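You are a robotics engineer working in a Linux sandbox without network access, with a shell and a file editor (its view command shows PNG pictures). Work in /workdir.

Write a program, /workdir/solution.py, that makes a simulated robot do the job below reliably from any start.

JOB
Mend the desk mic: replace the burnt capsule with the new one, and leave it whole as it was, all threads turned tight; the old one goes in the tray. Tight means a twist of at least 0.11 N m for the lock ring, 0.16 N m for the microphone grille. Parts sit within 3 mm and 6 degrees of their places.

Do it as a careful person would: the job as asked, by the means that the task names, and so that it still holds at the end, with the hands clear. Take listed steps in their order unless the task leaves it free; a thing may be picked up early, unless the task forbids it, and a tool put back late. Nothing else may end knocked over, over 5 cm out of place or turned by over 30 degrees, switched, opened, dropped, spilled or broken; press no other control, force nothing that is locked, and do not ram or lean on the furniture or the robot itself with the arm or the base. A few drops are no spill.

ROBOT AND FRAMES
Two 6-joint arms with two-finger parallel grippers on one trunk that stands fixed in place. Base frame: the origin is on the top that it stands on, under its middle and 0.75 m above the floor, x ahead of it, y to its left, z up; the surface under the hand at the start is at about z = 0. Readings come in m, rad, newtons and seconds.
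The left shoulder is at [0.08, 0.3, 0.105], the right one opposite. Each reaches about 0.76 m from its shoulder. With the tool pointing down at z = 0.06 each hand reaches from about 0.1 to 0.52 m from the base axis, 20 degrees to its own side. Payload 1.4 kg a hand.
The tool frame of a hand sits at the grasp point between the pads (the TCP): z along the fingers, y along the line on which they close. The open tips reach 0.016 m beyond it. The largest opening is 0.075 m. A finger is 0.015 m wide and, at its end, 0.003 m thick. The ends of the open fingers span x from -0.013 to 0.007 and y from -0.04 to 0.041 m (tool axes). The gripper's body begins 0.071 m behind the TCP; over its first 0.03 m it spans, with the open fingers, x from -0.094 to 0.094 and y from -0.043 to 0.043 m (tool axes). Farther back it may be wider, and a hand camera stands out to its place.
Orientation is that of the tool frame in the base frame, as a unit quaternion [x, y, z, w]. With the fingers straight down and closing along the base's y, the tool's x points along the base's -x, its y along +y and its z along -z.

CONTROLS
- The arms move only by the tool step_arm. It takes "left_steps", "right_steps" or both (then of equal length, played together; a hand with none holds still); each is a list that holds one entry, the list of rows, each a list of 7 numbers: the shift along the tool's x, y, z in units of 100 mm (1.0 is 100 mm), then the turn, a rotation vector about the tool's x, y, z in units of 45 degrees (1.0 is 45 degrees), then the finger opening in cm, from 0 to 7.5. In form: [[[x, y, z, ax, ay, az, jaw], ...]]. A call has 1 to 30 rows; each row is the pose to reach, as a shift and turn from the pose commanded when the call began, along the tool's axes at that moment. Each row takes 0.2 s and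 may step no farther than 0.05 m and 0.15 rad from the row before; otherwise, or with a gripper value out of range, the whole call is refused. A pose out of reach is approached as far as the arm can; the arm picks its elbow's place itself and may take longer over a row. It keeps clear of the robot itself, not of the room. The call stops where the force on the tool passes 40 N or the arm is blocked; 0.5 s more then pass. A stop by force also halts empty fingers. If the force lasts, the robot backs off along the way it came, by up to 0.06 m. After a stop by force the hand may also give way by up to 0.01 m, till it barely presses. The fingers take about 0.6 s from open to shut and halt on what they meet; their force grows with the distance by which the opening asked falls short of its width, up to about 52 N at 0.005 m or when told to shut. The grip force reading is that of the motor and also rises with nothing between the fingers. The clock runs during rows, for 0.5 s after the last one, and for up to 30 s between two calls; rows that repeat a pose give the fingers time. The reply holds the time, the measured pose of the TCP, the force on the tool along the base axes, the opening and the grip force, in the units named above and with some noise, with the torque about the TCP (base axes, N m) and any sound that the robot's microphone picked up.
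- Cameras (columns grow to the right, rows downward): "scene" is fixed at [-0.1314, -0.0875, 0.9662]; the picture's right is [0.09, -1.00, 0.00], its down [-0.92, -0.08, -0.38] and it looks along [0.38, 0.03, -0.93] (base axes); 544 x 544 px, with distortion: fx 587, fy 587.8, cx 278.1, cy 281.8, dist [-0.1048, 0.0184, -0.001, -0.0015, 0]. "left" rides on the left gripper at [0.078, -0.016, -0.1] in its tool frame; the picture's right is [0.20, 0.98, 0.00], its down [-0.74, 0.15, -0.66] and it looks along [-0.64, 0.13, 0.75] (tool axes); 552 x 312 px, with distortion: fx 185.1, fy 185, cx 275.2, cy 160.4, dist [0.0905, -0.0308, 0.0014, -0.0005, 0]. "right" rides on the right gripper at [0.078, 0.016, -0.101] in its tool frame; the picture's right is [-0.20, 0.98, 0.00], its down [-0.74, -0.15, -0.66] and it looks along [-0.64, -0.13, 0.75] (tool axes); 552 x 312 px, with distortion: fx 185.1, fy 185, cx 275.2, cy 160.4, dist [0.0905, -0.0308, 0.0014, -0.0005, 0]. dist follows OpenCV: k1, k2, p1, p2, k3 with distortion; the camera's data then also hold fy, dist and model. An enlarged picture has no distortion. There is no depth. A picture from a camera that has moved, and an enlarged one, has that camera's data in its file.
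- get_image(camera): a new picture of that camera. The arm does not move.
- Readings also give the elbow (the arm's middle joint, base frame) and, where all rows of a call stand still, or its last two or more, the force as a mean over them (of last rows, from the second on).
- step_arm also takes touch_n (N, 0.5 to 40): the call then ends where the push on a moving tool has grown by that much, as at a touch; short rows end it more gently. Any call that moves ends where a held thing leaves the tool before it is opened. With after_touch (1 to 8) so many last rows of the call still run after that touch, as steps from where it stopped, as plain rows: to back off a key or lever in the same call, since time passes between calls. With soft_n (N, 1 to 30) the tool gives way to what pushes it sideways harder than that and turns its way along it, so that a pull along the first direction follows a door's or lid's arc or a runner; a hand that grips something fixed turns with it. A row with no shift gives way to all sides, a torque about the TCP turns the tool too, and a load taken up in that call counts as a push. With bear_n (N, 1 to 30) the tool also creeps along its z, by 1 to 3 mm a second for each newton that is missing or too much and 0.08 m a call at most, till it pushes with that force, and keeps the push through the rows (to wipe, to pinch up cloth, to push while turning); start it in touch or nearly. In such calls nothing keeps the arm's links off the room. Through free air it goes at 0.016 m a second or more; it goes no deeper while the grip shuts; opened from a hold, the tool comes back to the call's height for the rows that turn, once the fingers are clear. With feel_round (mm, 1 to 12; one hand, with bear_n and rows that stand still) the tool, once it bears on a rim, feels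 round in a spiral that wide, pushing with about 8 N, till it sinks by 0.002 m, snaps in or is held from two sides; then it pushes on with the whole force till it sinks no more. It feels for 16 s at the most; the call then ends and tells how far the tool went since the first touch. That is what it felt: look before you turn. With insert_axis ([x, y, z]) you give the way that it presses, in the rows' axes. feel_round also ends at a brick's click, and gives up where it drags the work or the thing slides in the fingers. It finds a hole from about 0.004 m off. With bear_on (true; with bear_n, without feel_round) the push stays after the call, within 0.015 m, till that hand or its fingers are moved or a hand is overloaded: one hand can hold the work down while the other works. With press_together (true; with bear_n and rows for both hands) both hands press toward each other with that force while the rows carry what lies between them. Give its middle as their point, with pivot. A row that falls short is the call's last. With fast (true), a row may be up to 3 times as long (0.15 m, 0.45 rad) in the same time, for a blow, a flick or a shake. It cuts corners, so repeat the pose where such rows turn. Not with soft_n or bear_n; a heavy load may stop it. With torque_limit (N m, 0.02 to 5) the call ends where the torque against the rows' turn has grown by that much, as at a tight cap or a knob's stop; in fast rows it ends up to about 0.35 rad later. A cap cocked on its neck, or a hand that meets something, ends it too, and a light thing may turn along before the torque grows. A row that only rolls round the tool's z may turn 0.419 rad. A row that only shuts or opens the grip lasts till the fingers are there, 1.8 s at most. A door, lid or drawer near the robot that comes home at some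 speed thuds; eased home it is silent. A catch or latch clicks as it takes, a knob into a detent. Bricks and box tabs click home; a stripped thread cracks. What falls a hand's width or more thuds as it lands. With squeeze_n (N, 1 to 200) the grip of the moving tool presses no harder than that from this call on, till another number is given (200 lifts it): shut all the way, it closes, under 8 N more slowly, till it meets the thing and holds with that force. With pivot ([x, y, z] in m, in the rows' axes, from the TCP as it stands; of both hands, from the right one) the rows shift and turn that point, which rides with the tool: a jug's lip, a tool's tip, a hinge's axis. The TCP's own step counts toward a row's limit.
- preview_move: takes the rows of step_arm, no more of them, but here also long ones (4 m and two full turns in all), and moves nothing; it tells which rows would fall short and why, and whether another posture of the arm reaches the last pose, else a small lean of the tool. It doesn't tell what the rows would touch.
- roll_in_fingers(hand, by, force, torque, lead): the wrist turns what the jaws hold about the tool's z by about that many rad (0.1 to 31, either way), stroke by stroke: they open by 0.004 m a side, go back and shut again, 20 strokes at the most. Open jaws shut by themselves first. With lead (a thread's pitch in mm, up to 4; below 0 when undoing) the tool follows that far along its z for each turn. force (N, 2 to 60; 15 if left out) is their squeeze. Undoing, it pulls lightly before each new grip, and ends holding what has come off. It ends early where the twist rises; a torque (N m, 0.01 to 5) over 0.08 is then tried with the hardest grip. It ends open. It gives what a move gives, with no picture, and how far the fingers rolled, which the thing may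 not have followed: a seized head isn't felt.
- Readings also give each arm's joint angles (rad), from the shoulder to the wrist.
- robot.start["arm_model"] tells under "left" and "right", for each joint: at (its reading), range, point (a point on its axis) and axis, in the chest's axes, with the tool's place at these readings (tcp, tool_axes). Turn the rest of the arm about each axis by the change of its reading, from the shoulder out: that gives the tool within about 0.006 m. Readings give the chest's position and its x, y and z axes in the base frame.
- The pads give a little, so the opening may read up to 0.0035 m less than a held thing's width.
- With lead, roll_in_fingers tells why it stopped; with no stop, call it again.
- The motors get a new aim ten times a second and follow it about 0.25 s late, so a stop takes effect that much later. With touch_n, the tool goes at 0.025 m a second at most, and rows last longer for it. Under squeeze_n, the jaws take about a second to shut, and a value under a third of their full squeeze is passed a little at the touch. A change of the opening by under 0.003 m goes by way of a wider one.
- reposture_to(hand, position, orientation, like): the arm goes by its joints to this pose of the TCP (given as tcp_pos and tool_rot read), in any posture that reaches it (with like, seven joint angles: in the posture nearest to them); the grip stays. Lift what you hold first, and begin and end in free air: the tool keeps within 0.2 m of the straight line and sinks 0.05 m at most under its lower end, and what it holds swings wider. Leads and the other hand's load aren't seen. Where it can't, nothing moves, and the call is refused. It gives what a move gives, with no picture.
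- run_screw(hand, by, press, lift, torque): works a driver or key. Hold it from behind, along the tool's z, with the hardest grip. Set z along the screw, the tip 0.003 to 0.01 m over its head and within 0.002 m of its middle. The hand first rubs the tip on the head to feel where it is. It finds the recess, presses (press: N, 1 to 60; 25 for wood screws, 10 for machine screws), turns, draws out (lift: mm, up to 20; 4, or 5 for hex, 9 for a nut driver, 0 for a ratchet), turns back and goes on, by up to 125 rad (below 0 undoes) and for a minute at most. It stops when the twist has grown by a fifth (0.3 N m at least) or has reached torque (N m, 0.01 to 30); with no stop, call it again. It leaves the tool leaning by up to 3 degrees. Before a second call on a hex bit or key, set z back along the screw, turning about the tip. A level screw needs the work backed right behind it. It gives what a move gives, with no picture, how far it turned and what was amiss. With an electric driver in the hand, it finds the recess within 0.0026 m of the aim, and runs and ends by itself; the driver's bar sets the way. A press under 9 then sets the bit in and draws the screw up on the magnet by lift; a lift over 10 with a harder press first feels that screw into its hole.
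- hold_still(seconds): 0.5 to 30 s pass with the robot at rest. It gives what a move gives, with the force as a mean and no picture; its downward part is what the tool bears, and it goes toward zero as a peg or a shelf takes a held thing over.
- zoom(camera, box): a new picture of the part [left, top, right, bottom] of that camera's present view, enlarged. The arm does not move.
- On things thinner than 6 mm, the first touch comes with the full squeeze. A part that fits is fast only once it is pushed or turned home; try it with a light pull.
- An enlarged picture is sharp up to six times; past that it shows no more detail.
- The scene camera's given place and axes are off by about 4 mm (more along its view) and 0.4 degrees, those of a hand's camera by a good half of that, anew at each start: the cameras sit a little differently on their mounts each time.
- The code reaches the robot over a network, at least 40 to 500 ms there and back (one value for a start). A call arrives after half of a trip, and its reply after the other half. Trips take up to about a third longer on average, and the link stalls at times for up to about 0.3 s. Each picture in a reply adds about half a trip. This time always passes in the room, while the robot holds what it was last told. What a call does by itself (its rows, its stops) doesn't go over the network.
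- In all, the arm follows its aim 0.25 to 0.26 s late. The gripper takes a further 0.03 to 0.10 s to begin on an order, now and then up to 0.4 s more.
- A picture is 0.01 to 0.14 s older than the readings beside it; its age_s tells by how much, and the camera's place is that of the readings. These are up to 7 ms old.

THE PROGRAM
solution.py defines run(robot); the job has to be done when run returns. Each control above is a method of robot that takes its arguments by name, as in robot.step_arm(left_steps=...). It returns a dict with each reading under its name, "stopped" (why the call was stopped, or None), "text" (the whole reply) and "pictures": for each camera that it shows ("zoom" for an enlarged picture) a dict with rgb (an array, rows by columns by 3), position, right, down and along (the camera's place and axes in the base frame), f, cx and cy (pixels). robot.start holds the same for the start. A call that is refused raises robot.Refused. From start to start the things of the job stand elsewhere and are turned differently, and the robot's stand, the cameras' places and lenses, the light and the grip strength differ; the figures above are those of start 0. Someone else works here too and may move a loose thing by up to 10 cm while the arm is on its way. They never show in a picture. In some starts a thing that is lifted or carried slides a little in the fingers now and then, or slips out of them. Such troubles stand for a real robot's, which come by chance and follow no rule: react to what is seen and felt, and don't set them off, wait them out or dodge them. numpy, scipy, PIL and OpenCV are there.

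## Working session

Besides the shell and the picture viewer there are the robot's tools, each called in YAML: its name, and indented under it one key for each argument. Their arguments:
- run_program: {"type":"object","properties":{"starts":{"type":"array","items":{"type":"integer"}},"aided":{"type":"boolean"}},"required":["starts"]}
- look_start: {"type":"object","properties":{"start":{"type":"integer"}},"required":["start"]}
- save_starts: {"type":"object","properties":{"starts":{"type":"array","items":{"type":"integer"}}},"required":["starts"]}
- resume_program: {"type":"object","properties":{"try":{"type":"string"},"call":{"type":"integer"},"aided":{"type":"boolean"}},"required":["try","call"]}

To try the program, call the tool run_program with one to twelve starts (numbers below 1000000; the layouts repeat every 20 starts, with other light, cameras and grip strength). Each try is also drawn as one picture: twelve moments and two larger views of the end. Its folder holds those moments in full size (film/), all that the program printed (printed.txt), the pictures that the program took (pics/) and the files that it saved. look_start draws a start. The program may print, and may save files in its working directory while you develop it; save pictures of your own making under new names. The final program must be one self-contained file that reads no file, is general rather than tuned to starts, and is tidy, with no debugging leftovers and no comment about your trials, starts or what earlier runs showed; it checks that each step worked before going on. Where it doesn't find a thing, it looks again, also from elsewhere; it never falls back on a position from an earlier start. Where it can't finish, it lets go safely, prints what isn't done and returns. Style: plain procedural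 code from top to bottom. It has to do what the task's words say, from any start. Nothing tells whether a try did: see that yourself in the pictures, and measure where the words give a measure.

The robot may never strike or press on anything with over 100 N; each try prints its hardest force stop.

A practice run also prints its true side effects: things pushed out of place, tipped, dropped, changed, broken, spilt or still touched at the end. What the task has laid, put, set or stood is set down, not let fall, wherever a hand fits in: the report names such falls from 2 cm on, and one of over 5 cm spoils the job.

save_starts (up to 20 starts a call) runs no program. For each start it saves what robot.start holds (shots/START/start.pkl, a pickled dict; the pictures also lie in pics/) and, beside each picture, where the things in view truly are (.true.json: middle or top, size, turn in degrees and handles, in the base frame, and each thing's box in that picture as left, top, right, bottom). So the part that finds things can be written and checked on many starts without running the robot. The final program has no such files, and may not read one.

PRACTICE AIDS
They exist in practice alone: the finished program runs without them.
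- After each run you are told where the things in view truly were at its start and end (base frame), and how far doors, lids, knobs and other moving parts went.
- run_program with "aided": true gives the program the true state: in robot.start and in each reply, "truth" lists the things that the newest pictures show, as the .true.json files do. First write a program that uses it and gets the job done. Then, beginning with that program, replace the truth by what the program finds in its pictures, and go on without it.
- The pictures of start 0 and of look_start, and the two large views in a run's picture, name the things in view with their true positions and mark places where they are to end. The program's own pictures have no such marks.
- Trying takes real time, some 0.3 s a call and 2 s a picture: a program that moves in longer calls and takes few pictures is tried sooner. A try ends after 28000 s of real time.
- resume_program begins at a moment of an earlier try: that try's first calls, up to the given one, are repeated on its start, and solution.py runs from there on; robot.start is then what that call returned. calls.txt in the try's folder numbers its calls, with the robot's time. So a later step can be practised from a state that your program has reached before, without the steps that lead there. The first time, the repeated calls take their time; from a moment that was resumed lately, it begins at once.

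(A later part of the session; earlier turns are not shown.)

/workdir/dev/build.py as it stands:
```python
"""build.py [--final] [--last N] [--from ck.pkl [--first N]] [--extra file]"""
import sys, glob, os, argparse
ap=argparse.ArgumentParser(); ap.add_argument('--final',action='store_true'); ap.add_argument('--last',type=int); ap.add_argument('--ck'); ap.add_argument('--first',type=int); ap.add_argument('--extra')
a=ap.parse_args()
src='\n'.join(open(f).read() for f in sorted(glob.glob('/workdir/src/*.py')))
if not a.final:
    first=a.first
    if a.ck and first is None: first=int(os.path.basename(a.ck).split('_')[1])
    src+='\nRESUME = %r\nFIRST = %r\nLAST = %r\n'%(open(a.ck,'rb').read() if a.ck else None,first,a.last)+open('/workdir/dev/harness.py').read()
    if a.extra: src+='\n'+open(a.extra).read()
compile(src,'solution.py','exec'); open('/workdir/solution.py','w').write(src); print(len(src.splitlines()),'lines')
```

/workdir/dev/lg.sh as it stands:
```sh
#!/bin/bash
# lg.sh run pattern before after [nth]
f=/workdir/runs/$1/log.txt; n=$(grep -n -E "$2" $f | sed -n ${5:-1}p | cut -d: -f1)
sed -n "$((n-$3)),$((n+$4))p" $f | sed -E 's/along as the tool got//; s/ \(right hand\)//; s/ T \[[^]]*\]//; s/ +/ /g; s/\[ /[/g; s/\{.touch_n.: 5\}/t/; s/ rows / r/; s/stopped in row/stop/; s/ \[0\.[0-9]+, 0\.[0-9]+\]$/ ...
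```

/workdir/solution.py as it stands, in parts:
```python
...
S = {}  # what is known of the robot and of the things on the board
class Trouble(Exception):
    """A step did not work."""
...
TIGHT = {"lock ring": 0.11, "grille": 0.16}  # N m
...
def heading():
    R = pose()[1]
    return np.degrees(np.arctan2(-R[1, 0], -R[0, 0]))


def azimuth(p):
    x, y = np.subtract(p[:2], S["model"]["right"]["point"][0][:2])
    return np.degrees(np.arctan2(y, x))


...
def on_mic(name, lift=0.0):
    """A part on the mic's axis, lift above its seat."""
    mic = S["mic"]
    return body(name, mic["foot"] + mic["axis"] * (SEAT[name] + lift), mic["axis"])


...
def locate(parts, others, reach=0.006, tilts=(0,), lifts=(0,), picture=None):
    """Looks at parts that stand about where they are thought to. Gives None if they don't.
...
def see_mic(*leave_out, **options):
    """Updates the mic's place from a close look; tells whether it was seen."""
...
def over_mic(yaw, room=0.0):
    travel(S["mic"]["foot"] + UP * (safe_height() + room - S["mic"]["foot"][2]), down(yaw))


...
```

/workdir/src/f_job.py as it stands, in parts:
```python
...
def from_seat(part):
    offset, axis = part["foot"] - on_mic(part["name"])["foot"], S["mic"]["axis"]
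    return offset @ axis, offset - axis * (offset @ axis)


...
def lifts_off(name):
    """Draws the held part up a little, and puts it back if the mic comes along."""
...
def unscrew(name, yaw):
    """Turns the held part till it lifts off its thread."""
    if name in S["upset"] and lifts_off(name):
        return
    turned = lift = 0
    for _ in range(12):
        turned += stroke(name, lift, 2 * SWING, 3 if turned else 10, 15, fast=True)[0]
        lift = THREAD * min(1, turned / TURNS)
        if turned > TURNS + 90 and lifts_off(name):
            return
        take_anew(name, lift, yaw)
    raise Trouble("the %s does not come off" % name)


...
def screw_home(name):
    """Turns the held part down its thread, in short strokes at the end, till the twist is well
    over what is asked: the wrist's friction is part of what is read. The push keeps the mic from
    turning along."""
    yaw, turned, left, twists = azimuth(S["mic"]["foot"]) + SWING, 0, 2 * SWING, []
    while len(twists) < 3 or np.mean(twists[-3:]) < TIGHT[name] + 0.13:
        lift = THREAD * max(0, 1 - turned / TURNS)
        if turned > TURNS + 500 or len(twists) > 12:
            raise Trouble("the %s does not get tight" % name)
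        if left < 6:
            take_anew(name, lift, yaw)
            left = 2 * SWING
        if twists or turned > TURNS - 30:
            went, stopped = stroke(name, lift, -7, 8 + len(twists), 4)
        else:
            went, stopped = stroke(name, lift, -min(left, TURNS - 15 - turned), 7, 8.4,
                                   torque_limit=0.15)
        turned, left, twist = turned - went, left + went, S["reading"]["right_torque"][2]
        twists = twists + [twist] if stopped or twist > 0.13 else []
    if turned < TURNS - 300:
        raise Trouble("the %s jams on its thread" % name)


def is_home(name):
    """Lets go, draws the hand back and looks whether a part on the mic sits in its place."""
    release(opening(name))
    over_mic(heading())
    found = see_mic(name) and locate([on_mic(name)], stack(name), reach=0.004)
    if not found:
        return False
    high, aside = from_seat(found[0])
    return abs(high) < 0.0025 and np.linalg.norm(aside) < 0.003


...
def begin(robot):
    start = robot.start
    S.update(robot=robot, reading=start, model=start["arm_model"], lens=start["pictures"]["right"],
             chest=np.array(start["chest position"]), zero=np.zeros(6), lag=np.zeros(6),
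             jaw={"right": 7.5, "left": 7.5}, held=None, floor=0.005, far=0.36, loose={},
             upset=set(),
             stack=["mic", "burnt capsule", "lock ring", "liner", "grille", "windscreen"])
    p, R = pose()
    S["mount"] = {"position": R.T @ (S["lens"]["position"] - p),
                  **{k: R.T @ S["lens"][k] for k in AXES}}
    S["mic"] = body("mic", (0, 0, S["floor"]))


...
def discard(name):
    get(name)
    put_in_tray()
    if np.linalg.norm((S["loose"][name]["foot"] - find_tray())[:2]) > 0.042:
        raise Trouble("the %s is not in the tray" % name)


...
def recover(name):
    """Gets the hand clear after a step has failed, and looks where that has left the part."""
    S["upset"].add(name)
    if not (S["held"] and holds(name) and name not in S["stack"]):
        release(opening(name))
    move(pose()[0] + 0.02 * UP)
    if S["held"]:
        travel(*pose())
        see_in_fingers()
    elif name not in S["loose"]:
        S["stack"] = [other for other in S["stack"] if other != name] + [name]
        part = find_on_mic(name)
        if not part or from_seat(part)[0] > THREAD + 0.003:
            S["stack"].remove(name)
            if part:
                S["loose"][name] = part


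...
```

```bash
cd /workdir && W=230 dev/lg.sh 025_start52 "PRINT Trying" 110 30
```

```text
 << see_held (0.03182, [0.4 -0.5 -0. ]) [-2.2 -0. 18.1] [-0.6 0. ]
 #308 468.8 r4 [225.6 -84.5 137.8] yaw 163 F [0.3, 2.5, 0.1] w 35.0 34 
 T ring (229, -86, 124) 154.0 1
 fit#309 ['lock '] share 0.79 [223.6 -83.9 119.7] axis [-0.6 0. ]
 fit#309 ['mic', 'capsu'] share 0.72 [223.4 -82.8 7.7] axis [-0.1 -0.2]
 << see_held (0.02906, [0.3 -0.6 -0. ]) [-2.1 0. 18.1] [-0.7 0. ]
 #310 470.5 r4 [226. -83.9 136.4] yaw 163 F [-0.2, 1.3, 0.4] w 35.0 34 
 T ring (230, -86, 123) 154.0 1
 fit#311 ['lock '] share 0.81 [223.9 -83.2 118.5] axis [-0.3 -0.4]
 fit#311 ['mic', 'capsu'] share 0.74 [223.2 -82.6 7.5] axis [0. -0.3]
 << see_held (0.02794, [0.7 -0.1 -0. ]) [-2. -0. 18.] [-0.9 0. ]
 #312 472.3 r4 [225.9 -82.6 129. ] yaw 164 F [-0.2, 1.4, 0.4] w 35.0 34 
 T ring (230, -84, 116) 154.0 0
 fit#313 ['lock '] share 0.75 [224.1 -82.2 111.4] axis [-0.1 -0.2]
 fit#313 ['lock '] share 0.75 [224.1 -82.2 111.4] axis [-0.1 -0.2]
 fit#313 ['mic', 'capsu'] share 0.71 [223. -83. 7.4] axis [0.1 -0.2]
 << see_held (0.02101, [0.9 1.2 0. ]) [-1.6 0.1 17.6] [-1. 0.1]
 #314 474.3 r4 [224.8 -84.3 127.6] yaw 163 F [0.7, 1.4, 0.4] w 35.0 34 
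 T ring (229, -86, 114) 154.0 0
 fit#315 ['lock '] share 0.82 [222.7 -83.7 109.8] axis [0. 0.1]
 fit#315 ['mic', 'capsu'] share 0.71 [223.2 -83.2 7.6] axis [0. -0.2]
 << see_held (0.01917, [-0.4 -0.2 -0. ]) [-1.8 -0. 17.9] [-1.1 0.1]
 #316 476.1 r7 {'touch_n': 5.0} [224.7 -84.9 126.6] yaw 163 F [0.4, 1.1, 0.1] w 35.0 34 stop 3: TOUCH 
 T ring (228, -87, 113) 154.0 0
 #317 478.2 r6 {'touch_n': 6.5} [224.7 -83.8 111.6] yaw 163 F [-1.5, -0.8, -1.3] w 35.0 34 stop 6: TOUCH 
 T ring (229, -86, 98) 154.0 0
 fit#318 ['lock '] share 0.58 [223.9 -83.5 95.4] axis [-0.1 -0.5]
 fit#318 ['lock '] share 0.58 [223.9 -83.5 95.4] axis [-0.1 -0.5]
 fit#318 ['lock '] share 0.53 [221.9 -82.7 94.2] axis [10.8 -3.8]
 fit#318 ['mic', 'capsu'] share 0.78 [222.7 -82.5 7.7] axis [-0.1 -0.2]
 << see_held (0.004753, [1.3 -0.7 -0. ]) [-0.5 0.1 16.2] [-1.1 0.1]
>> screw_home (lock ring)
 #319 486.1 r30 {'torque_limit': 0.15} [222. -82.6 109.1] yaw -56 F [0.5, 1.7, 9.0] w 35.0 34 
 T ring (229, -86, 98) -66.0 0
 << stroke (-219.4, False)
 #320 486.9 r1 [221.2 -81.6 109.6] yaw -56 F [-0.2, -1.9, -0.3] w 35.0 34 
 #321 487.9 r1 [222.4 -82. 109.6] yaw -56 F [-0.6, -0.3, -0.3] w 51.9 0 
 #322 491.5 r15 {'fast': True} [223.4 -82.3 110.1] yaw 163 F [1.2, 1.6, 1.4] w 51.9 0 
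 #323 492.9 r4 [221. -82. 112.2] yaw 164 F [0.7, 0.3, -0.5] w 51.9 0 
 #324 494.3 r4 [222.3 -83.6 111.7] yaw 163 F [-1.0, -0.6, 0.6] w 51.9 0 
 fit#325 ['mic', 'capsu'] share 0.73 [223.2 -83.9 7.2] axis [-0.1 0.1]
 #326 496.0 r1 {'squeeze_n': 38} [222.3 -83.6 111.7] yaw 163 F [-0.2, 0.1, 1.6] w 34.5 34 
 #327 503.9 r30 {'torque_limit': 0.15} [223.1 -84.7 109.7] yaw -57 F [2.3, 1.9, 7.8] w 34.5 34 
 T ring (229, -86, 97) 74.0 0
 << stroke (-219.8, False)
 #328 504.6 r1 [223.2 -84.1 110.8] yaw -57 F [-2.6, -1.2, -2.1] w 34.5 34 
 #329 505.6 r1 [223.9 -84. 110.8] yaw -57 F [0.6, 0.0, -0.4] w 51.5 0 
 #330 509.2 r15 {'fast': True} [223.3 -83.3 110. ] yaw 164 F [0.2, 1.4, 0.4] w 51.5 0 
 #331 510.6 r4 [223. -84.7 112.5] yaw 163 F [1.3, 2.6, 1.3] w 51.5 0 
 #332 512.0 r4 [221.8 -84. 111. ] yaw 163 F [0.0, -2.3, -0.2] w 51.5 0 
 #333 513.4 r4 [223.6 -83.4 109.3] yaw 163 F [-0.4, -1.0, -0.1] w 51.5 0 
 fit#334 ['mic', 'capsu'] share 0.73 [222.7 -83.1 7.5] axis [-0.1 -0.1]
 #335 515.3 r1 {'squeeze_n': 38} [223.6 -83.4 109.3] yaw 163 F [-1.2, -0.4, 1.1] w 35.2 35 
 #336 523.1 r30 {'torque_limit': 0.15} [223.8 -83.8 106.7] yaw -48 F [0.3, 1.3, 6.1] w 35.2 34 
 T ring (229, -86, 96) -137.0 0
 #337 523.9 r1 {'torque_limit': 0.15} [222.3 -82.9 106.9] yaw -56 F [-0.4, 2.2, 8.1] w 35.2 35 
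 T ring (229, -86, 96) -145.0 0
 << stroke (-219.9, False)
 #338 524.7 r1 [222.7 -82.6 107.1] yaw -57 F [0.8, 0.0, 1.3] w 35.2 35 
 #339 525.6 r1 [222.8 -82.7 107. ] yaw -57 F [0.8, 1.1, 0.4] w 52.1 0 
 #340 529.3 r15 {'fast': True} [221.3 -83.3 109.9] yaw 163 F [0.3, 0.8, -0.5] w 52.1 0 
 #341 530.6 r4 [222.7 -84.1 109.8] yaw 163 F [0.7, 1.3, 0.9] w 52.1 0 
 fit#342 ['mic', 'capsu'] share 0.68 [223.3 -83. 7.8] axis [-0.1 -0.1]
 #343 532.8 r1 {'squeeze_n': 38} [222.4 -83.6 109.8] yaw 163 F [0.8, 2.7, 2.2] w 34.8 34 
 T ring (229, -86, 96) -146.0 0
 #344 540.6 r30 {'torque_limit': 0.15} [224.3 -84.3 107.6] yaw -48 F [-0.2, 2.0, 6.2] w 34.5 35 
 T ring (229, -86, 96) 3.0 0
 #345 541.4 r1 {'torque_limit': 0.15} [223.4 -84.1 107.7] yaw -57 F [2.7, 1.1, 7.3] w 34.5 34 
 T capsule (228, -86, 101) 7.0 0
 T ring (229, -86, 96) -6.0 0
 T grille (270, 30, 37) 106.0 0
 << stroke (-220, False)
 #346 542.2 r1 [224.2 -84. 108.1] yaw -57 F [-0.1, -0.3, -0.1] w 34.5 34 
 #347 543.1 r1 [224.2 -84. 108.1] yaw -57 F [-0.6, -0.2, -0.2] w 51.7 0 
 T capsule (229, -86, 101) 7.0 0
 T ring (229, -86, 96) -7.0 0
 #348 546.8 r15 {'fast': True} [223.6 -83.5 109.2] yaw 163 F [0.4, 1.9, 0.7] w 51.7 0 
 #349 548.1 r4 [222.7 -83.9 109.8] yaw 163 F [0.5, 1.7, 0.2] w 51.7 0 
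 fit#350 ['mic', 'capsu'] share 0.68 [222.3 -82.6 7.8] axis [-0.1 -0.1]
 #351 550.0 r1 {'squeeze_n': 38} [223.3 -83.3 110.7] yaw 163 F [0.0, 1.1, 1.1] w 35.0 34 
 #352 556.5 r27 {'torque_limit': 0.15} [221.8 -83.7 108.9] yaw 13 F [-1.0, -0.4, 0.9] w 35.0 34 stop 24: the torque grew by the amount asked; the commanded pose is now the measured one
 T capsule (228, -86, 101) 7.0 0
 T ring (229, -86, 95) -158.0 0
 << stroke (-150.5, True)
 #353 557.9 r4 [222.9 -83.5 108.3] yaw 7 F [2.0, 2.7, 8.8] w 35.0 35 
 T ring (228, -86, 95) -164.0 0
 << stroke (-5.901, False)
 #354 559.7 r6 {'torque_limit': 0.15} [223.1 -83.3 107.5] yaw -21 F [1.0, 0.1, 7.4] w 35.0 34 
 T ring (228, -86, 95) 168.0 0
 T mic (228, -86, 51) -86.0 0
 << stroke (-27.78, False)
 #355 561.1 r4 [223.3 -83.8 107.4] yaw -26 F [2.0, 0.3, 7.7] w 35.0 34 
 T ring (228, -86, 95) 163.0 0
 << stroke (-5.388, False)
 #356 562.5 r4 [223.1 -84.1 107.6] yaw -31 F [0.0, -1.6, 7.4] w 35.0 34 
 T ring (228, -86, 95) 158.0 0
 << stroke (-4.986, False)
 #357 563.9 r4 [223.5 -83.5 107.6] yaw -36 F [0.5, -1.1, 9.0] w 35.0 34 
 T ring (228, -86, 95) 153.0 0
 << stroke (-4.698, False)
 #358 565.2 r4 [222.6 -83. 107.1] yaw -40 F [2.3, 0.9, 8.7] w 35.0 34 
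 T ring (228, -86, 95) 152.0 0
 << stroke (-4.525, False)
#359 566.0 r1 [221.9 -82. 107.8] yaw -40 F [-2.4, -1.7, 0.5] w 35.0 34 
#360 567.0 r1 [222.6 -82.5 107.7] yaw -40 F [-0.4, -0.9, -0.8] w 59.8 0 
#361 568.6 r5 [222.4 -82.7 147.3] yaw -40 F [-2.4, -2.2, -1.8] w 59.8 0 
#362 570.0 r4 [223.5 -82.5 148.9] yaw -40 F [-0.4, -0.2, -0.1] w 59.8 0 
fit#363 ['mic', 'capsu'] share 0.81 [223.2 -83.7 7.2] axis [0.3 -0.2]
fit#364 ['lock '] share 0.50 [222.8 -82.9 92.1] axis [0.2 -0.1]
<< is_home False
PRINT Trying again, since the lock ring is not home
>> recover (lock ring)
 #365 571.2 r1 [223.7 -82.7 148.9] yaw -40 F [-0.5, 0.6, 0.1] w 59.8 0 
 #366 572.6 r4 [222.6 -82.9 169.7] yaw -40 F [-1.5, -0.4, -1.1] w 59.8 0 
 #367 576.0 r14 [223.9 -83.6 163.6] yaw 53 F [0.3, -1.0, -1.3] w 59.8 0 
 fit#368 ['mic', 'capsu'] share 0.80 [221.6 -81.6 6.5] axis [0.3 0.1]
 fit#369 ['lock '] share 0.74 [221.1 -82.6 91.2] axis [0.3 0.1]
 << find_on_mic lock ring[221.1 -82.6 91.2]
 << seat_error (1.7, 1.4)
== checkpoint 07 369 zero [1.5 -0.3 2.2] mount [75.8 14.6 -97.8] far 0.330 floor 0.0058
>>>> refit lock ring
>> take_off (lock ring)
 #370 577.5 r1 [223.9 -83.6 163.6] yaw 53 F [0.9, -1.2, 0.5] w 59.8 0 
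 #371 581.3 r16 [221.6 -81.9 147.4] yaw -56 F [0.2, 0.9, 0.8] w 59.8 0 
 fit#372 ['mic', 'capsu', 'lock '] share 0.82 [223.1 -83.5 7. ] axis [0.3 -0.4]
 #373 583.1 r4 [222.7 -83.5 143.1] yaw -57 F [0.6, 1.1, 2.0] w 59.8 0 
 #374 584.5 r4 [223.9 -84.5 142.6] yaw -57 F [0.5, 1.3, 0.4] w 59.8 0 
 #375 587.0 r9 {'touch_n': 5.0} [223.4 -85. 109.1] yaw -57 F [-0.4, 1.6, 0.6] w 59.8 0 
 #376 588.4 r4 [224.3 -83. 109. ] yaw -57 F [-1.5, -0.6, -0.6] w 59.8 0 
 #377 589.8 r4 [223.7 -82.8 108.7] yaw -57 F [2.5, 1.5, 1.0] w 59.8 0 
 #378 591.1 r4 [224.3 -84.1 108.4] yaw -57 F [0.2, 0.6, 1.1] w 59.8 0 
 fit#379 ['mic', 'capsu'] share 0.74 [223.1 -84.1 6.6] axis [0.4 0. ]
 #380 593.1 r1 {'squeeze_n': 38} [223.9 -84.4 108.4] yaw -57 F [0.5, 2.0, 1.3] w 35.0 34 
 >> unscrew (lock ring, -56.98)
 #381 594.9 r6 [223.7 -87.4 109.8] yaw -57 F [-0.8, 0.5, -8.3] w 35.0 34 
 T capsule (228, -88, 102) 7.0 1
 T ring (228, -88, 96) 152.0 1
 T mic (228, -89, 52) -86.0 1
 fit#382 ['lock '] share 0.67 [222.8 -86.8 92. ] axis [1. 1.3]
 fit#382 ['lock '] share 0.67 [222.8 -86.8 92. ] axis [1. 1.3]
 fit#382 ['mic', 'capsu'] share 0.82 [221.4 -89.2 7.9] axis [1.2 0.9]
```

```bash
cd /workdir && grep -n "T mic" runs/025_start52/log.txt | awk '{print $0}' | cut -c1-90 | awk 'NR%2==0' | tail -42; W=200 dev/lg.sh 025_start52 "unscrew (lock ring" 0 45 2
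```

```text
93:     T mic (231, -85, 51) -89.0 0 [0.006, 0.096]
115:     T mic (229, -86, 51) -87.0 0 [0.006, 0.096]
628:    T mic (228, -86, 51) -86.0 0 [0.006, 0.096]
684:     T mic (228, -90, 52) -86.0 1 [0.005, 0.099]
836:    T mic (231, -94, 51) -79.0 0 [0.006, 0.096]
896:    T mic (230, -93, 51) -79.0 0 [0.006, 0.096]
916:    T mic (231, -95, 51) -82.0 0 [0.006, 0.096]
1048:    T mic (230, -97, 51) -84.0 0 [0.006, 0.097]
1065:    T mic (230, -97, 51) -84.0 0 [0.006, 0.096]
1087:    T mic (230, -97, 51) -84.0 0 [0.006, 0.096]
1147:    T mic (229, -97, 51) -85.0 0 [0.006, 0.096]
1159:    T mic (229, -98, 51) -87.0 0 [0.006, 0.096]grep: Unmatched ( or \(
sed: -e expression #1, char 5: invalid usage of line address 0
```

```bash
cd /workdir && W=200 dev/lg.sh 025_start43 "PRINT Trying" 105 3
```

```text
<< spot_tray [224. 186. 12.4]
== checkpoint 06 227 zero [3.2 0.1 -0.4] mount [82.6 13.8 -101.8] far 0.326 floor 0.0084
>>>> refit capsule
>> pick_up (capsule)
 #228 405.5 r1 [216.4 165. 132.5] yaw 72 F [0.3, -0.5, -0.5] w 45.6 0 
 #229 409.9 r18 [214.6 -242.3 130.9] yaw 110 F [0.9, 0.5, 0.2] w 45.6 0 
 fit#230 ['capsu'] share 0.75 [213.9 -238.9 6.2] axis [0.4 -0.2]
 << find_part room 19.0
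 #231 412.4 r7 [212.8 -240.2 65. ] yaw 110 F [1.1, 0.4, 0.7] w 45.6 0 
 #232 413.9 r4 [213.8 -239.4 63.7] yaw 110 F [-0.8, -1.1, -1.1] w 45.6 0 
 #233 415.4 r4 [214.9 -238.4 66.7] yaw 110 F [-0.6, 0.4, -0.5] w 45.6 0 
 fit#234 ['capsu'] share 0.71 [214.9 -235.7 7.2] axis [0.3 -0.1]
 #235 417.9 r6 {'touch_n': 5.0} [215.8 -235. 43.8] yaw 111 F [0.6, -0.8, 1.5] w 45.6 0 
 #236 419.4 r4 [215.4 -235.3 42.9] yaw 110 F [0.1, 0.4, -0.3] w 45.6 0 
 #237 421.3 r1 {'squeeze_n': 30} [214.9 -235.5 42.2] yaw 110 F [0.0, 1.0, 1.0] w 20.9 28 
 #238 424.2 r11 [214.6 -234.7 153.5] yaw 110 F [0.1, -0.6, -1.6] w 20.9 29 
 T capsule (226, -234, 134) 67.0 0
 #239 425.7 r4 [215.4 -236.5 155.1] yaw 110 F [0.0, -0.6, -1.2] w 20.9 28 
 T capsule (227, -235, 135) 67.0 0
 fit#240 ['capsu'] share 0.72 [214.9 -235.6 118.8] axis [0.6 -0.1]
 fit#240 ['capsu'] share 0.72 [214.9 -235.6 118.8] axis [0.6 -0.1]
 << see_in_fingers [-0.7 -0.2 36.4] [-0.2 0. ]
>> put_on (capsule)
 #241 428.6 r9 [220.3 -88.4 157.8] yaw 53 F [-2.0, -1.4, -1.6] w 20.9 28 
 T capsule (230, -88, 136) 10.0 1
 fit#242 ['mic'] share 0.87 [220. -87. 9.8] axis [0.1 -0. ]
 fit#243 ['capsu'] share 0.72 [221.3 -87.8 120.9] axis [0.1 0.2]
 fit#243 ['capsu'] share 0.74 [221.2 -87.8 120.9] axis [0.1 0.2]
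 fit#243 ['mic'] share 0.86 [220. -87. 9.6] axis [0.1 0. ]
 << see_held (0.03327, [1. -0.8 -0. ]) [-1.1 -0.3 36.9] [-0.2 0. ]
 >> line_up (capsule, 53.09, [-0. -0. 0.])
 #244 431.0 r3 [218.8 -86.4 143.6] yaw 53 F [1.6, 1.4, 0.7] w 20.9 29 
 T capsule (228, -87, 122) 10.0 1
 fit#245 ['capsu'] share 0.80 [219.7 -85.7 106.6] axis [0.3 0.2]
 fit#245 ['mic'] share 0.87 [220.1 -85.4 10. ] axis [0.1 -0.2]
 << see_held (0.01852, [-0.5 0.1 0. ]) [-1.2 -0.3 37. ] [-0.2 0. ]
 #246 433.0 r4 [219.1 -87.3 140.7] yaw 53 F [0.9, 0.7, 0.3] w 20.9 28 
 T capsule (228, -87, 119) 10.0 1
 fit#247 ['capsu'] share 0.79 [220. -86.7 103.6] axis [0.3 0.3]
 fit#247 ['mic'] share 0.86 [220.4 -86.5 9.9] axis [0.2 -0.1]
 << see_held (0.01578, [-0.6 0. 0. ]) [-1.2 -0.4 37.1] [-0.2 -0. ]
 #248 434.9 r6 {'touch_n': 5.0} [218.8 -87.7 134. ] yaw 53 F [0.3, 1.5, 1.1] w 20.9 28 stop 3: TOUCH 
 T capsule (227, -88, 113) 10.0 1
 #249 436.2 r5 {'touch_n': 5.5} [218. -89. 134.2] yaw 53 F [-0.6, -0.3, -1.3] w 20.9 29 stop 3: TOUCH 
 T capsule (227, -89, 113) 10.0 0
 #250 437.7 r5 {'touch_n': 7.0} [217.2 -89.9 133.9] yaw 53 F [-0.3, 0.4, -0.7] w 20.9 29 stop 3: TOUCH 
 T capsule (226, -90, 113) 10.0 0
 fit#251 ['capsu'] share 0.76 [218.6 -88.6 96.8] axis [-0.2 -0.5]
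 fit#251 ['mic'] share 0.85 [220.5 -86.3 9.6] axis [0.2 -0.2]
 << see_held (0.009161, [-2.1 -2.1 0. ]) [-1.4 -0.5 37.2] [-0.2 0. ]
 >> line_up (capsule, 53.09, [-0.9 -1.2 0. ])
 #252 439.6 r3 [220. -86.3 144.9] yaw 53 F [-1.5, -1.0, -1.5] w 20.9 28 
 T capsule (229, -85, 124) 10.0 0
 fit#253 ['capsu'] share 0.77 [220.9 -85.1 107.8] axis [0.3 -0.4]
 fit#253 ['mic'] share 0.87 [220.3 -87.7 9.7] axis [0.3 0. ]
 << see_held (0.02002, [0.1 2.6 -0. ]) [-1.3 -0.4 37.2] [-0.2 0. ]
 #254 441.6 r4 [218.4 -89.2 139. ] yaw 53 F [0.6, 1.6, -0.1] w 20.9 28 
 T capsule (226, -89, 118) 10.0 1
 fit#255 ['capsu'] share 0.75 [219.3 -88.4 101.7] axis [0.7 0.3]
 fit#255 ['mic'] share 0.84 [221.7 -87. 9.7] axis [0. -0.1]
 << see_held (0.01402, [-2.5 -1.3 0. ]) [-1.4 -0.5 37.3] [-0.2 0. ]
 #256 443.7 r4 [219.5 -88.8 138.6] yaw 53 F [0.4, 2.1, 1.2] w 20.9 28 
 T capsule (227, -89, 117) 10.0 1
 fit#257 ['capsu'] share 0.78 [220.7 -88. 101.2] axis [0.2 0.2]
 fit#257 ['mic'] share 0.86 [222.6 -86.7 10.1] axis [-0.1 -0.1]
 << see_held (0.01315, [-1.7 -1.1 -0. ]) [-1.5 -0.5 37.3] [-0.2 0.1]
 #258 445.6 r4 [220.9 -87.8 140.7] yaw 53 F [0.0, 1.1, 0.4] w 20.9 29 
 T capsule (229, -87, 119) 10.0 0
 fit#259 ['capsu'] share 0.78 [222.5 -86.5 103.4] axis [-0.4 -0.4]
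 fit#259 ['mic'] share 0.87 [222. -87.3 10.1] axis [-0. -0.]
 << see_held (0.01531, [0.5 0.8 0. ]) [-1.5 -0.5 37.4] [-0.1 0.1]
 #260 447.6 r4 [218.5 -89.3 140.7] yaw 53 F [-0.3, 0.9, 0.5] w 20.9 29 
 T capsule (228, -89, 120) 10.0 0
 fit#261 ['capsu'] share 0.78 [219.5 -88.5 103.7] axis [0.1 0. ]
 fit#261 ['mic'] share 0.84 [220.1 -87.4 9.7] axis [0.2 0. ]
 << see_held (0.01594, [-0.9 -1.1 0. ]) [-1.2 -0.4 37. ] [-0.2 0.1]
 #262 449.6 r6 {'touch_n': 5.0} [218.8 -89.8 133.9] yaw 53 F [0.4, 2.4, 2.9] w 20.9 28 stop 3: TOUCH 
 T capsule (227, -90, 113) 10.0 1
 #263 450.8 r5 {'touch_n': 5.5} [217.2 -91. 134.7] yaw 53 F [-0.9, -0.5, -0.4] w 20.9 28 stop 2: TOUCH 
 T capsule (226, -91, 114) 10.0 1
 #264 452.1 r5 {'touch_n': 7.0} [216.8 -91.6 134.5] yaw 53 F [-0.3, -0.9, -0.1] w 20.9 28 stop 2: TOUCH 
 T capsule (225, -92, 113) 10.0 1
 fit#265 ['capsu'] share 0.76 [218. -90.6 97.3] axis [0.1 -0. ]
 fit#265 ['mic'] share 0.86 [220.8 -86.6 10.1] axis [0.2 -0.1]
 << see_held (0.009233, [-3.1 -3.9 0. ]) [-1.4 -0.5 37.2] [-0.1 0.1]
 >> line_up (capsule, 53.09, [0.9 1.2 -0. ])
 #266 453.8 r3 [221.3 -86.5 143.8] yaw 53 F [-1.4, -1.9, -1.4] w 20.9 29 
 T capsule (230, -86, 123) 10.0 0
 fit#267 ['capsu'] share 0.80 [222.6 -85.4 106.5] axis [0. -0.2]
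 fit#267 ['mic'] share 0.86 [219.9 -87.7 9.4] axis [0.3 0.1]
 << see_held (0.01914, [2.1 2.2 -0. ]) [-1.5 -0.5 37.3] [-0.1 0.1]
 #268 455.8 r4 [221.1 -86.9 140.2] yaw 53 F [-0.7, 0.5, -0.1] w 20.9 28 
 T capsule (230, -87, 120) 10.0 1
 fit#269 ['capsu'] share 0.80 [222.1 -85.9 103. ] axis [0.4 0.1]
 fit#269 ['mic'] share 0.86 [220.7 -86.8 9.3] axis [0.2 -0.1]
 << see_held (0.01564, [1.1 1. -0. ]) [-1.4 -0.4 37.2] [-0.1 0.1]
 #270 457.7 r6 {'touch_n': 5.0} [220.3 -87.8 133.9] yaw 53 F [0.0, 0.1, 1.9] w 20.9 28 stop 4: TOUCH 
 T capsule (229, -88, 113) 10.0 1
 #271 459.0 r5 {'touch_n': 5.5} [220.7 -88.7 134.4] yaw 53 F [-0.5, -0.7, 0.1] w 20.9 28 stop 3: TOUCH 
 #272 460.2 r5 {'touch_n': 7.0} [220.6 -89.2 134.5] yaw 53 F [0.8, 0.1, -0.9] w 20.9 29 stop 2: TOUCH 
 T capsule (229, -89, 113) 10.0 1
 fit#273 ['capsu'] share 0.80 [221.6 -88.1 97.3] axis [0.4 -0.4]
 fit#273 ['mic'] share 0.85 [221.4 -86.1 10. ] axis [0.1 -0.2]
 << see_held (0.009257, [0.1 -1.7 -0. ]) [-1.4 -0.5 37.2] [-0.1 0.1]
 !! put_on Trouble the capsule does not go on
PRINT Trying again, since the capsule does not go on
>> recover (capsule)
 #274 462.2 r4 [221.3 -88.3 151.9] yaw 53 F [-1.2, -1.1, -0.5] w 20.9 28 
 T capsule (231, -87, 131) 10.0 1
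```

```bash
cd /workdir && sed -n 672,720p runs/025_start52/log.txt | cut -c1-170; echo ...; sed -n 1035,1070p runs/025_start52/log.txt | cut -c1-170
```

```text
 >> unscrew (lock ring, -56.98)
  #381 594.9 rows 6  [223.7 -87.4 109.8] yaw -57 F [-0.8, 0.5, -8.3] T [0.13, -0.06, 0.01] w 35.0 34 
     T capsule (228, -88, 102) 7.0 1 [0.085, 0.119]
     T ring (228, -88, 96) 152.0 1 [0.09, 0.103]
     T mic (228, -89, 52) -86.0 1 [0.006, 0.099]
  fit#382 ['lock '] share 0.67 [222.8 -86.8  92. ] axis [1.  1.3] moved [-0.4  0.6  0.2]
  fit#382 ['lock '] share 0.67 [222.8 -86.8  92. ] axis [1.  1.3] moved [-0.4  0.6  0.2]
  fit#382 ['mic', 'capsu'] share 0.82 [221.4 -89.2   7.9] axis [1.2 0.9] moved [-1.3 -0.2  1.3]
  << see_held (0.001093, [-0.3  1.1 -0. ]) [ 1.   0.  17.9] [0.3 0. ]
  #383 596.7 rows 4 {'touch_n': 5.0} [224.3 -87.  110.2] yaw -57 F [0.0, 2.0, -6.1] T [0.09, -0.09, -0.03] w 35.0 33 
     T capsule (229, -89, 102) 7.0 1 [0.085, 0.119]
     T ring (229, -89, 96) 152.0 1 [0.09, 0.103]
     T mic (228, -90, 52) -86.0 1 [0.005, 0.099]
  #384 600.7 rows 17 {'fast': True} [223.8 -90.  108.6] yaw 162 F [0.4, 1.0, 4.3] T [0.31, -0.16, -0.06] w 35.0 34 
     T capsule (231, -93, 101) 14.0 0 [0.084, 0.118]
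     T ring (231, -93, 96) 9.0 0 [0.09, 0.102]
     T mic (231, -93, 51) -79.0 0 [0.006, 0.096]
  << stroke (218.8, False)
  #385 601.5 rows 1  [224.8 -91.3 109.3] yaw 162 F [-1.6, -2.4, -4.7] T [0.09, -0.17, -0.01] w 35.0 34 
  #386 602.4 rows 1  [224.  -89.7 109.9] yaw 162 F [0.4, 0.3, -2.4] T [0.03, -0.03, 0.0] w 51.9 0 
  #387 606.0 rows 15 {'fast': True} [224.7 -84.3 117.6] yaw -57 F [1.9, 2.0, 0.6] T [0.05, 0.01, -0.03] w 51.9 0 
  #388 607.4 rows 4  [221.8 -88.2 110.9] yaw -57 F [0.6, 0.1, 0.1] T [0.0, 0.06, -0.02] w 51.9 0 
  #389 608.8 rows 4  [223.4 -88.4 108.6] yaw -57 F [-1.3, -1.5, -1.1] T [0.01, 0.05, -0.01] w 51.9 0 
  #390 610.2 rows 4  [223.9 -87.2 109.8] yaw -57 F [-0.7, -0.8, -1.0] T [-0.01, -0.01, 0.03] w 51.9 0 
  fit#391 ['mic', 'capsu'] share 0.79 [224.5 -90.8   6.5] axis [0.3 0.2] moved [-0.5 -0.8 -1.5]
  #392 611.9 rows 4  [224.2 -89.3 109. ] yaw -57 F [0.6, 1.9, 1.2] T [-0.01, 0.01, 0.0] w 51.9 0 
  #393 613.2 rows 4  [225.3 -92.  107.7] yaw -57 F [0.7, 0.7, 0.4] T [0.0, -0.01, -0.03] w 51.9 0 
  #394 614.7 rows 4  [225.9 -90.7 108.3] yaw -57 F [0.4, -0.8, 0.4] T [-0.01, -0.01, 0.0] w 51.9 0 
  fit#395 ['mic', 'capsu'] share 0.78 [225.9 -90.8   6.9] axis [ 0.2 -0. ] moved [0.  0.7 0.5]
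  #396 616.3 rows 1 {'squeeze_n': 38} [226.2 -90.5 108.3] yaw -57 F [-0.7, 0.9, 0.7] T [0.0, 0.01, 0.01] w 35.0 34 
  #397 620.4 rows 17 {'fast': True} [225.5 -91.1 109. ] yaw 163 F [1.8, 3.6, 5.9] T [-0.14, 0.17, -0.07] w 35.0 34 
     T ring (231, -93, 96) -130.0 0 [0.09, 0.102]
  << stroke (220.4, False)
  #398 621.1 rows 1  [225.6 -91.1 109.5] yaw 163 F [-0.7, 0.4, 0.6] T [-0.22, 0.11, -0.01] w 35.0 34 
  #399 622.5 rows 1  [225.4 -91.6 109. ] yaw 163 F [0.6, 1.0, -0.1] T [0.01, 0.01, -0.01] w 51.9 0 
  #400 626.1 rows 15 {'fast': True} [226.7 -90.8 110.4] yaw -57 F [1.0, 0.6, 1.1] T [0.02, -0.06, -0.01] w 51.9 0 
  #401 627.5 rows 4  [225.1 -91.6 108.4] yaw -57 F [-0.2, 0.0, 0.1] T [0.01, -0.04, 0.01] w 51.9 0 
  #402 628.9 rows 4  [227.2 -91.5 109.8] yaw -57 F [-1.3, -0.9, -0.9] T [0.01, -0.02, 0.01] w 51.9 0 
  fit#403 ['mic', 'capsu'] share 0.76 [225.2 -91.8   6.1] axis [0.4 0.2] moved [-0.1  0.1 -0.9]
  #404 630.6 rows 1 {'squeeze_n': 38} [226.8 -92.3 110.4] yaw -57 F [-0.6, -0.5, -0.2] T [0.0, 0.01, 0.02] w 34.5 34 
     T ring (231, -93, 96) -131.0 0 [0.09, 0.102]
  #405 634.7 rows 17 {'fast': True} [224.  -90.5 111.6] yaw 162 F [0.2, -0.1, 3.6] T [0.3, -0.08, -0.05] w 34.5 35 
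     T ring (231, -93, 97) 88.0 0 [0.091, 0.103]
  << stroke (219.6, False)
  #406 635.4 rows 1  [223.8 -89.9 111.7] yaw 162 F [-0.6, -0.2, 0.0] T [0.08, -0.05, 0.01] w 34.5 34 
  #407 636.4 rows 1  [224.  -90.  111.7] yaw 162 F [0.4, 0.6, 0.7] T [-0.02, 0.03, -0.01] w 52.6 0 
     T ring (231, -93, 97) 89.0 0 [0.091, 0.103]
  #408 640.0 rows 15 {'fast': True} [227.  -89.7 110.1] yaw -57 F [1.3, 1.7, 0.9] T [0.01, 0.0, 0.0] w 52.6 0 
  #409 641.4 rows 4  [226.1 -91.4 109.7] yaw -57 F [0.4, 1.6, 0.5] T [0.04, 0.03, -0.06] w 52.6 0 
...
  fit#570 ['grill'] share 0.73 [225.1 -94.7 128.2] axis [-0.1  0. ] moved [-0.   0.1 -0.1]
  fit#570 ['mic', 'capsu', 'lock '] share 0.75 [224.2 -93.2   6.6] axis [ 0.  -0.1] moved [0.6 0.2 0. ]
  << see_held (0.04755, [ 0.9 -1.2 -0. ]) [-0.8 -0.4 24.9] [0.1 0.2]
  #571 888.5 rows 4  [224.7 -94.5 153.6] yaw 161 F [-0.6, -1.4, -2.2] T [0.03, -0.02, 0.02] w 43.6 34 
     T grille (231, -97, 158) 148.0 0 [0.126, 0.189]
  fit#572 ['grill'] share 0.73 [224.2 -93.9 128.8] axis [-0.2 -0.1] moved [0. 0. 0.]
  fit#572 ['grill'] share 0.73 [224.2 -93.9 128.8] axis [-0.2 -0.1] moved [0. 0. 0.]
  fit#572 ['mic', 'capsu', 'lock '] share 0.83 [224.5 -93.1   7.3] axis [-0.2 -0.2] moved [ 0.3 -0.7  0.6]
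  << see_held (0.04748, [ 0.2 -0.3 -0. ]) [-0.8 -0.5 24.9] [0.  0.3]
 #573 892.7 rows 14 {'touch_n': 5.0} [224.4 -94.5 110. ] yaw 161 F [0.6, -0.4, -0.4] T [-0.22, 0.0, -0.03] w 43.6 34 stopped in row 14 (right hand): TOUCH along as the to
    T liner (230, -98, 114) -72.0 0 [0.101, 0.128]
    T ring (230, -97, 95) 22.0 0 [0.089, 0.102]
    T grille (230, -97, 114) 149.0 0 [0.083, 0.146]
    T mic (230, -97, 51) -84.0 0 [0.006, 0.097]
 fit#574 ['grill'] share 0.90 [224.6 -94.3  85.1] axis [-0.7 -0.3] moved [ 0.6 -0.5 -0. ]
 fit#574 ['mic', 'capsu', 'lock '] share 0.77 [224.2 -93.5   7.9] axis [-0.5  0. ] moved [ 1.  -0.1  0.6]
 << see_held (0.003186, [ 1.1 -0.9  0. ]) [-0.1 -0.2 24.9] [-0.1  0.2]
>> screw_home (grille)
 #575 894.5 rows 30 {'torque_limit': 0.15} [224.8 -93.  110.3] yaw 161 F [0.3, 0.6, 1.0] T [0.31, -0.1, -0.02] w 43.6 33 stopped in row 3 (right hand): the torque grew by
    T capsule (231, -96, 101) 10.0 0 [0.084, 0.118]
    T liner (231, -96, 115) -72.0 0 [0.101, 0.128]
    T ring (231, -96, 96) 22.0 0 [0.089, 0.102]
    T grille (231, -96, 114) 148.0 0 [0.083, 0.146]
    T mic (230, -96, 51) -84.0 0 [0.006, 0.097]
 << stroke (-0.6261, True)
 #576 895.8 rows 4  [222.6 -93.1 108.9] yaw 154 F [-0.1, -1.3, 7.5] T [-0.07, -0.01, 0.04] w 43.6 33 
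    T capsule (230, -97, 101) 10.0 0 [0.084, 0.118]
    T liner (230, -97, 114) -72.0 0 [0.101, 0.127]
    T ring (230, -97, 95) 22.0 0 [0.089, 0.101]
    T grille (230, -97, 114) 142.0 0 [0.083, 0.145]
    T mic (230, -97, 51) -84.0 0 [0.006, 0.096]
 << stroke (-6.19, False)
 #577 899.1 rows 29 {'torque_limit': 0.15} [224.5 -93.5 109.3] yaw 118 F [-0.3, 2.5, 2.0] T [0.18, -0.26, -0.01] w 43.6 33 stopped in row 10 (right hand): the torque grew
    T grille (230, -96, 114) 106.0 0 [0.083, 0.145]
 << stroke (-36.5, True)
 #578 900.5 rows 4  [223.9 -93.4 108.1] yaw 112 F [1.5, -0.1, 9.0] T [-0.08, 0.26, 0.08] w 43.6 34 
```

```bash
cd /workdir && cp -r src src_025 && python3 - <<'E'
import re
f='src/f_job.py'; s=open(f).read()
def rep(a,b):
    global s
    assert s.count(a)==1,a
    s=s.replace(a,b)
rep('''    if name in S["upset"] and lifts_off(name):
        return
    turned = lift = 0
''','''    if name not in S["tight"] and lifts_off(name):
        return
    S["tight"].discard(name)
    turned = lift = 0
''')
rep('''        raise Trouble("the %s jams on its thread" % name)
''','''        raise Trouble("the %s jams on its thread" % name)
    S["tight"].add(name)
''')
rep('''    over_mic(heading())
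    found = see_mic(name) and locate([on_mic(name)], stack(name), reach=0.004)
    if not found:
        return False
    high, aside = from_seat(found[0])
    return abs(high) < 0.0025 and np.linalg.norm(aside) < 0.003
''','''    middle = azimuth(S["mic"]["foot"])
    for yaw in (heading(), middle - 45, middle + 45):
        over_mic(yaw)
        found = see_mic(name) and locate([on_mic(name)], stack(name), reach=0.004)
        if found:
            high, aside = from_seat(found[0])
            if abs(high) < 0.0025 and np.linalg.norm(aside) < 0.003:
                return True
    return False
''')
rep('''             jaw={"right": 7.5, "left": 7.5}, held=None, floor=0.005, far=0.36, loose={},
             upset=set(),
             stack=[''','''             jaw={"right": 7.5, "left": 7.5}, held=None, floor=0.005, far=0.36, loose={},
             tight=set(TIGHT),
             stack=[''')
rep('''    S["upset"].add(name)
''','')
rep('''    """Turns the held part till it lifts off its thread."""''','''    """Turns the held part till it lifts off its thread, unless it only lies on it."""''')
rep('''    """Lets go, draws the hand back and looks whether a part on the mic sits in its place."""''',
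'''    """Lets go, draws the hand back and looks, from up to three sides, whether a part on the mic
    sits in its place."""''')
open(f,'w').write(s)
E
grep -n "upset" src/*.py dev/*.py; python3 dev/build.py --final; awk 'length>104' solution.py | wc -l; awk '{ if (length>m) m=length } END {print m}' solution.py; grep -h "seat_error" runs/02[25]*/log.txt | wc -l; for n in capsule "lock ring" liner grille windscreen; do echo $n; for f in runs/02[25]*/log.txt; do awk -v n="$n" '/>>>> refit/{c=($0 ~ "refit " n "$")} c&&/seat_error/{printf "%s%s ", $3,$4}' $f; done; echo; done
```

```text
1303 lines
0
103
121
capsule
(-0.2,0.2) (0.1,0.4) (-0.5,0.1) (-0.0,0.4) (-0.4,0.2) (0.1,0.4) (-0.0,0.3) (-0.2,0.3) (-0.3,0.1) (-0.1,0.4) (-0.0,0.1) (0.1,0.3) (-0.0,0.4) (0.0,0.2) (-0.1,0.3) (-0.1,0.1) (-0.0,0.3) (-0.0,0.4) (-0.1,0.2) (-0.1,0.3) (-0.3,0.2) (-0.1,0.2) (-0.2,0.3) (0.0,0.2) 
lock ring
(1.0,0.7) (1.0,0.7) (0.9,0.3) (1.3,0.8) (1.2,0.7) (1.1,0.6) (1.1,0.6) (1.1,0.6) (1.3,0.7) (1.1,0.7) (1.2,0.8) (1.5,0.8) (1.1,0.7) (1.1,0.6) (1.1,0.6) (1.5,0.9) (1.3,0.8) (1.0,0.7) (1.2,0.8) (1.2,0.6) (1.3,0.8) (1.5,0.8) (1.1,0.7) (1.7,1.4) (0.9,0.2) 
liner
(0.4,0.8) (0.4,0.7) (0.8,0.8) (0.7,0.8) (1.7,2.0) (0.6,0.8) (0.8,0.6) (0.6,0.6) (0.8,1.6) (0.2,1.1) (0.9,1.0) (1.0,0.2) (0.4,0.9) (0.4,1.5) (0.6,0.7) (0.6,0.7) (1.0,1.3) (0.3,0.5) (0.6,0.7) (0.4,1.1) (2.1,2.3) (0.6,0.5) (2.4,2.3) (0.9,0.7) 
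grille
(0.0,0.4) (-0.2,0.5) (1.2,0.7) (0.1,0.5) (-0.1,0.5) (0.0,0.1) (-1.2,0.2) (-0.1,0.7) (-0.2,0.3) (-0.6,0.6) (0.2,0.4) (0.7,0.7) (-0.4,0.4) (-0.1,0.5) (-0.3,0.4) (0.2,0.7) (-1.5,0.1) (-0.3,0.5) (0.5,0.6) (-0.1,0.5) (-0.7,0.2) (-1.2,0.1) (0.1,0.6) (1.3,0.6) 
windscreen
(0.5,0.6) (0.4,0.5) (0.4,0.5) (0.5,0.5) (0.2,0.3) (0.5,0.3) (0.5,0.4) (0.9,1.1) (0.7,1.2) (0.3,0.6) (-0.0,0.3) (0.5,0.2) (0.1,0.5) (0.6,0.5) (0.3,1.0) (0.9,1.3) (0.8,0.6) (0.6,1.3) (0.5,0.6) (0.7,1.3) (0.1,0.4) (0.2,0.3) (0.4,0.9) (0.5,0.7) 
```

```bash
cd /workdir && for f in runs/02[25]*/log.txt; do echo -n "$f "; awk '/>>>> refit/{c=($0 ~ "refit liner$")} /T liner/{t=$0} /T mic/{m=$0} /T ring/{r=$0} c&&/seat_error/{printf "%s%s ", $3,$4; gsub(/ +/," ",t); gsub(/ +/," ",r); printf "%s |%s", t, r}' $f;  awk '/T liner/{t=$0} END{gsub(/ +/," ",t); print " || end" t}' $f; done
```

```text
runs/022_start15/log.txt (0.4,0.8)  T liner (229, -86, 114) -87.0 0 [0.101, 0.127] | T ring (229, -86, 95) 148.0 0 [0.089, 0.101] || end T liner (228, -88, 114) -90.0 0 [0.101, 0.127]
runs/022_start21/log.txt (0.4,0.7)  T liner (230, -86, 114) -88.0 0 [0.101, 0.127] | T ring (229, -86, 95) 151.0 0 [0.089, 0.101] || end T liner (229, -87, 114) -91.0 0 [0.101, 0.127]
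runs/022_start22/log.txt (0.8,0.8)  T liner (228, -137, 114) -103.0 0 [0.101, 0.127] | T ring (229, -136, 95) 117.0 0 [0.089, 0.101] || end T liner (228, -137, 114) -106.0 0 [0.101, 0.127]
runs/022_start25/log.txt (0.7,0.8)  T liner (230, -85, 114) -134.0 0 [0.101, 0.127] | T ring (230, -86, 95) 116.0 0 [0.089, 0.101] || end T liner (230, -86, 114) -135.0 0 [0.101, 0.127]
runs/022_start29/log.txt (1.7,2.0)  T liner (230, -188, 114) -98.0 0 [0.101, 0.127] | T ring (230, -186, 95) 138.0 0 [0.089, 0.101] || end T liner (229, -187, 114) -100.0 0 [0.101, 0.127]
runs/022_start32/log.txt (0.6,0.8)  T liner (227, -90, 114) -81.0 0 [0.101, 0.127] | T ring (227, -91, 95) 128.0 0 [0.089, 0.101] || end T liner (227, -91, 114) -81.0 0 [0.101, 0.127]
runs/022_start33/log.txt (0.8,0.6)  T liner (230, -86, 114) -88.0 0 [0.101, 0.127] | T ring (229, -86, 95) 133.0 0 [0.089, 0.101] || end T liner (226, -85, 114) -100.0 0 [0.101, 0.127]
runs/022_start34/log.txt (0.6,0.6)  T liner (229, -88, 114) -91.0 0 [0.101, 0.127] | T ring (229, -88, 95) 111.0 0 [0.089, 0.101] || end T liner (229, -88, 114) -91.0 0 [0.101, 0.127]
runs/022_start35/log.txt (0.8,1.6)  T liner (228, -85, 114) -87.0 0 [0.101, 0.127] | T ring (229, -86, 95) 149.0 0 [0.089, 0.101] || end T liner (225, -82, 114) -99.0 0 [0.101, 0.127]
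runs/022_start36/log.txt (0.2,1.1)  T liner (229, -87, 114) -78.0 0 [0.101, 0.127] | T ring (230, -86, 95) 134.0 0 [0.089, 0.101] || end T liner (230, -88, 114) -78.0 0 [0.101, 0.128]
runs/022_start37/log.txt (0.9,1.0)  T liner (228, -185, 114) -84.0 0 [0.101, 0.127] | T ring (227, -184, 95) 149.0 0 [0.089, 0.101] || end T liner (227, -185, 114) -87.0 0 [0.101, 0.127]
runs/022_start38/log.txt (1.0,0.2)  T liner (231, -87, 114) 50.0 0 [0.101, 0.127] | T ring (230, -88, 95) -121.0 0 [0.089, 0.101] || end T liner (231, -90, 114) 45.0 0 [0.101, 0.127]
runs/025_start39/log.txt (0.4,0.9)  T liner (230, -136, 114) -84.0 0 [0.101, 0.127] | T ring (230, -136, 95) 136.0 0 [0.089, 0.101] || end T liner (229, -135, 114) -86.0 0 [0.101, 0.127]
runs/025_start40/log.txt (0.4,1.5)  T liner (229, -89, 114) -94.0 0 [0.101, 0.127] | T ring (229, -88, 95) 132.0 0 [0.089, 0.101] || end T liner (228, -90, 114) -97.0 0 [0.101, 0.127]
runs/025_start41/log.txt (0.6,0.7)  T liner (231, -85, 114) -88.0 0 [0.101, 0.127] | T ring (230, -86, 95) 118.0 0 [0.089, 0.101] || end T liner (230, -85, 114) -88.0 0 [0.101, 0.127]
runs/025_start43/log.txt (0.6,0.7)  T liner (230, -87, 114) -88.0 0 [0.101, 0.127] | T ring (230, -86, 95) 117.0 0 [0.089, 0.101] || end T liner (230, -88, 114) -91.0 0 [0.101, 0.127]
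runs/025_start44/log.txt (1.0,1.3)  T liner (228, -87, 114) -83.0 0 [0.101, 0.127] | T ring (229, -87, 95) 116.0 0 [0.089, 0.101] || end T liner (228, -87, 114) -83.0 0 [0.101, 0.127]
runs/025_start45/log.txt (0.3,0.5)  T liner (227, -85, 114) -72.0 0 [0.101, 0.127] | T ring (227, -86, 95) 150.0 0 [0.089, 0.101] || end T liner (227, -88, 114) -76.0 0 [0.101, 0.127]
runs/025_start46/log.txt (0.6,0.7)  T liner (231, -86, 114) -85.0 0 [0.101, 0.127] | T ring (230, -86, 95) 116.0 0 [0.089, 0.101] || end T liner (230, -88, 114) -90.0 0 [0.101, 0.127]
runs/025_start47/log.txt (0.4,1.1)  T liner (229, -88, 114) -85.0 0 [0.101, 0.127] | T ring (229, -87, 95) 151.0 0 [0.089, 0.101] || end T liner (227, -89, 114) -88.0 0 [0.101, 0.127]
runs/025_start48/log.txt (2.1,2.3)  T liner (229, -185, 114) -97.0 0 [0.101, 0.127] | T ring (230, -185, 95) 119.0 0 [0.089, 0.101] || end T liner (228, -184, 114) -101.0 0 [0.101, 0.127]
runs/025_start50/log.txt (0.6,0.5)  T liner (229, -84, 114) 153.0 0 [0.101, 0.127] | T ring (229, -85, 95) 133.0 0 [0.089, 0.101] || end T liner (228, -84, 114) 152.0 0 [0.101, 0.127]
runs/025_start51/log.txt (2.4,2.3)  T liner (229, -185, 114) -96.0 0 [0.101, 0.127] | T ring (229, -185, 95) 150.0 0 [0.089, 0.101] || end T liner (228, -185, 114) -99.0 0 [0.101, 0.127]
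runs/025_start52/log.txt (0.9,0.7)  T liner (230, -97, 114) -73.0 0 [0.101, 0.127] | T ring (230, -97, 95) 22.0 0 [0.089, 0.101] || end T liner (229, -100, 114) -78.0 0 [0.101, 0.127]
```

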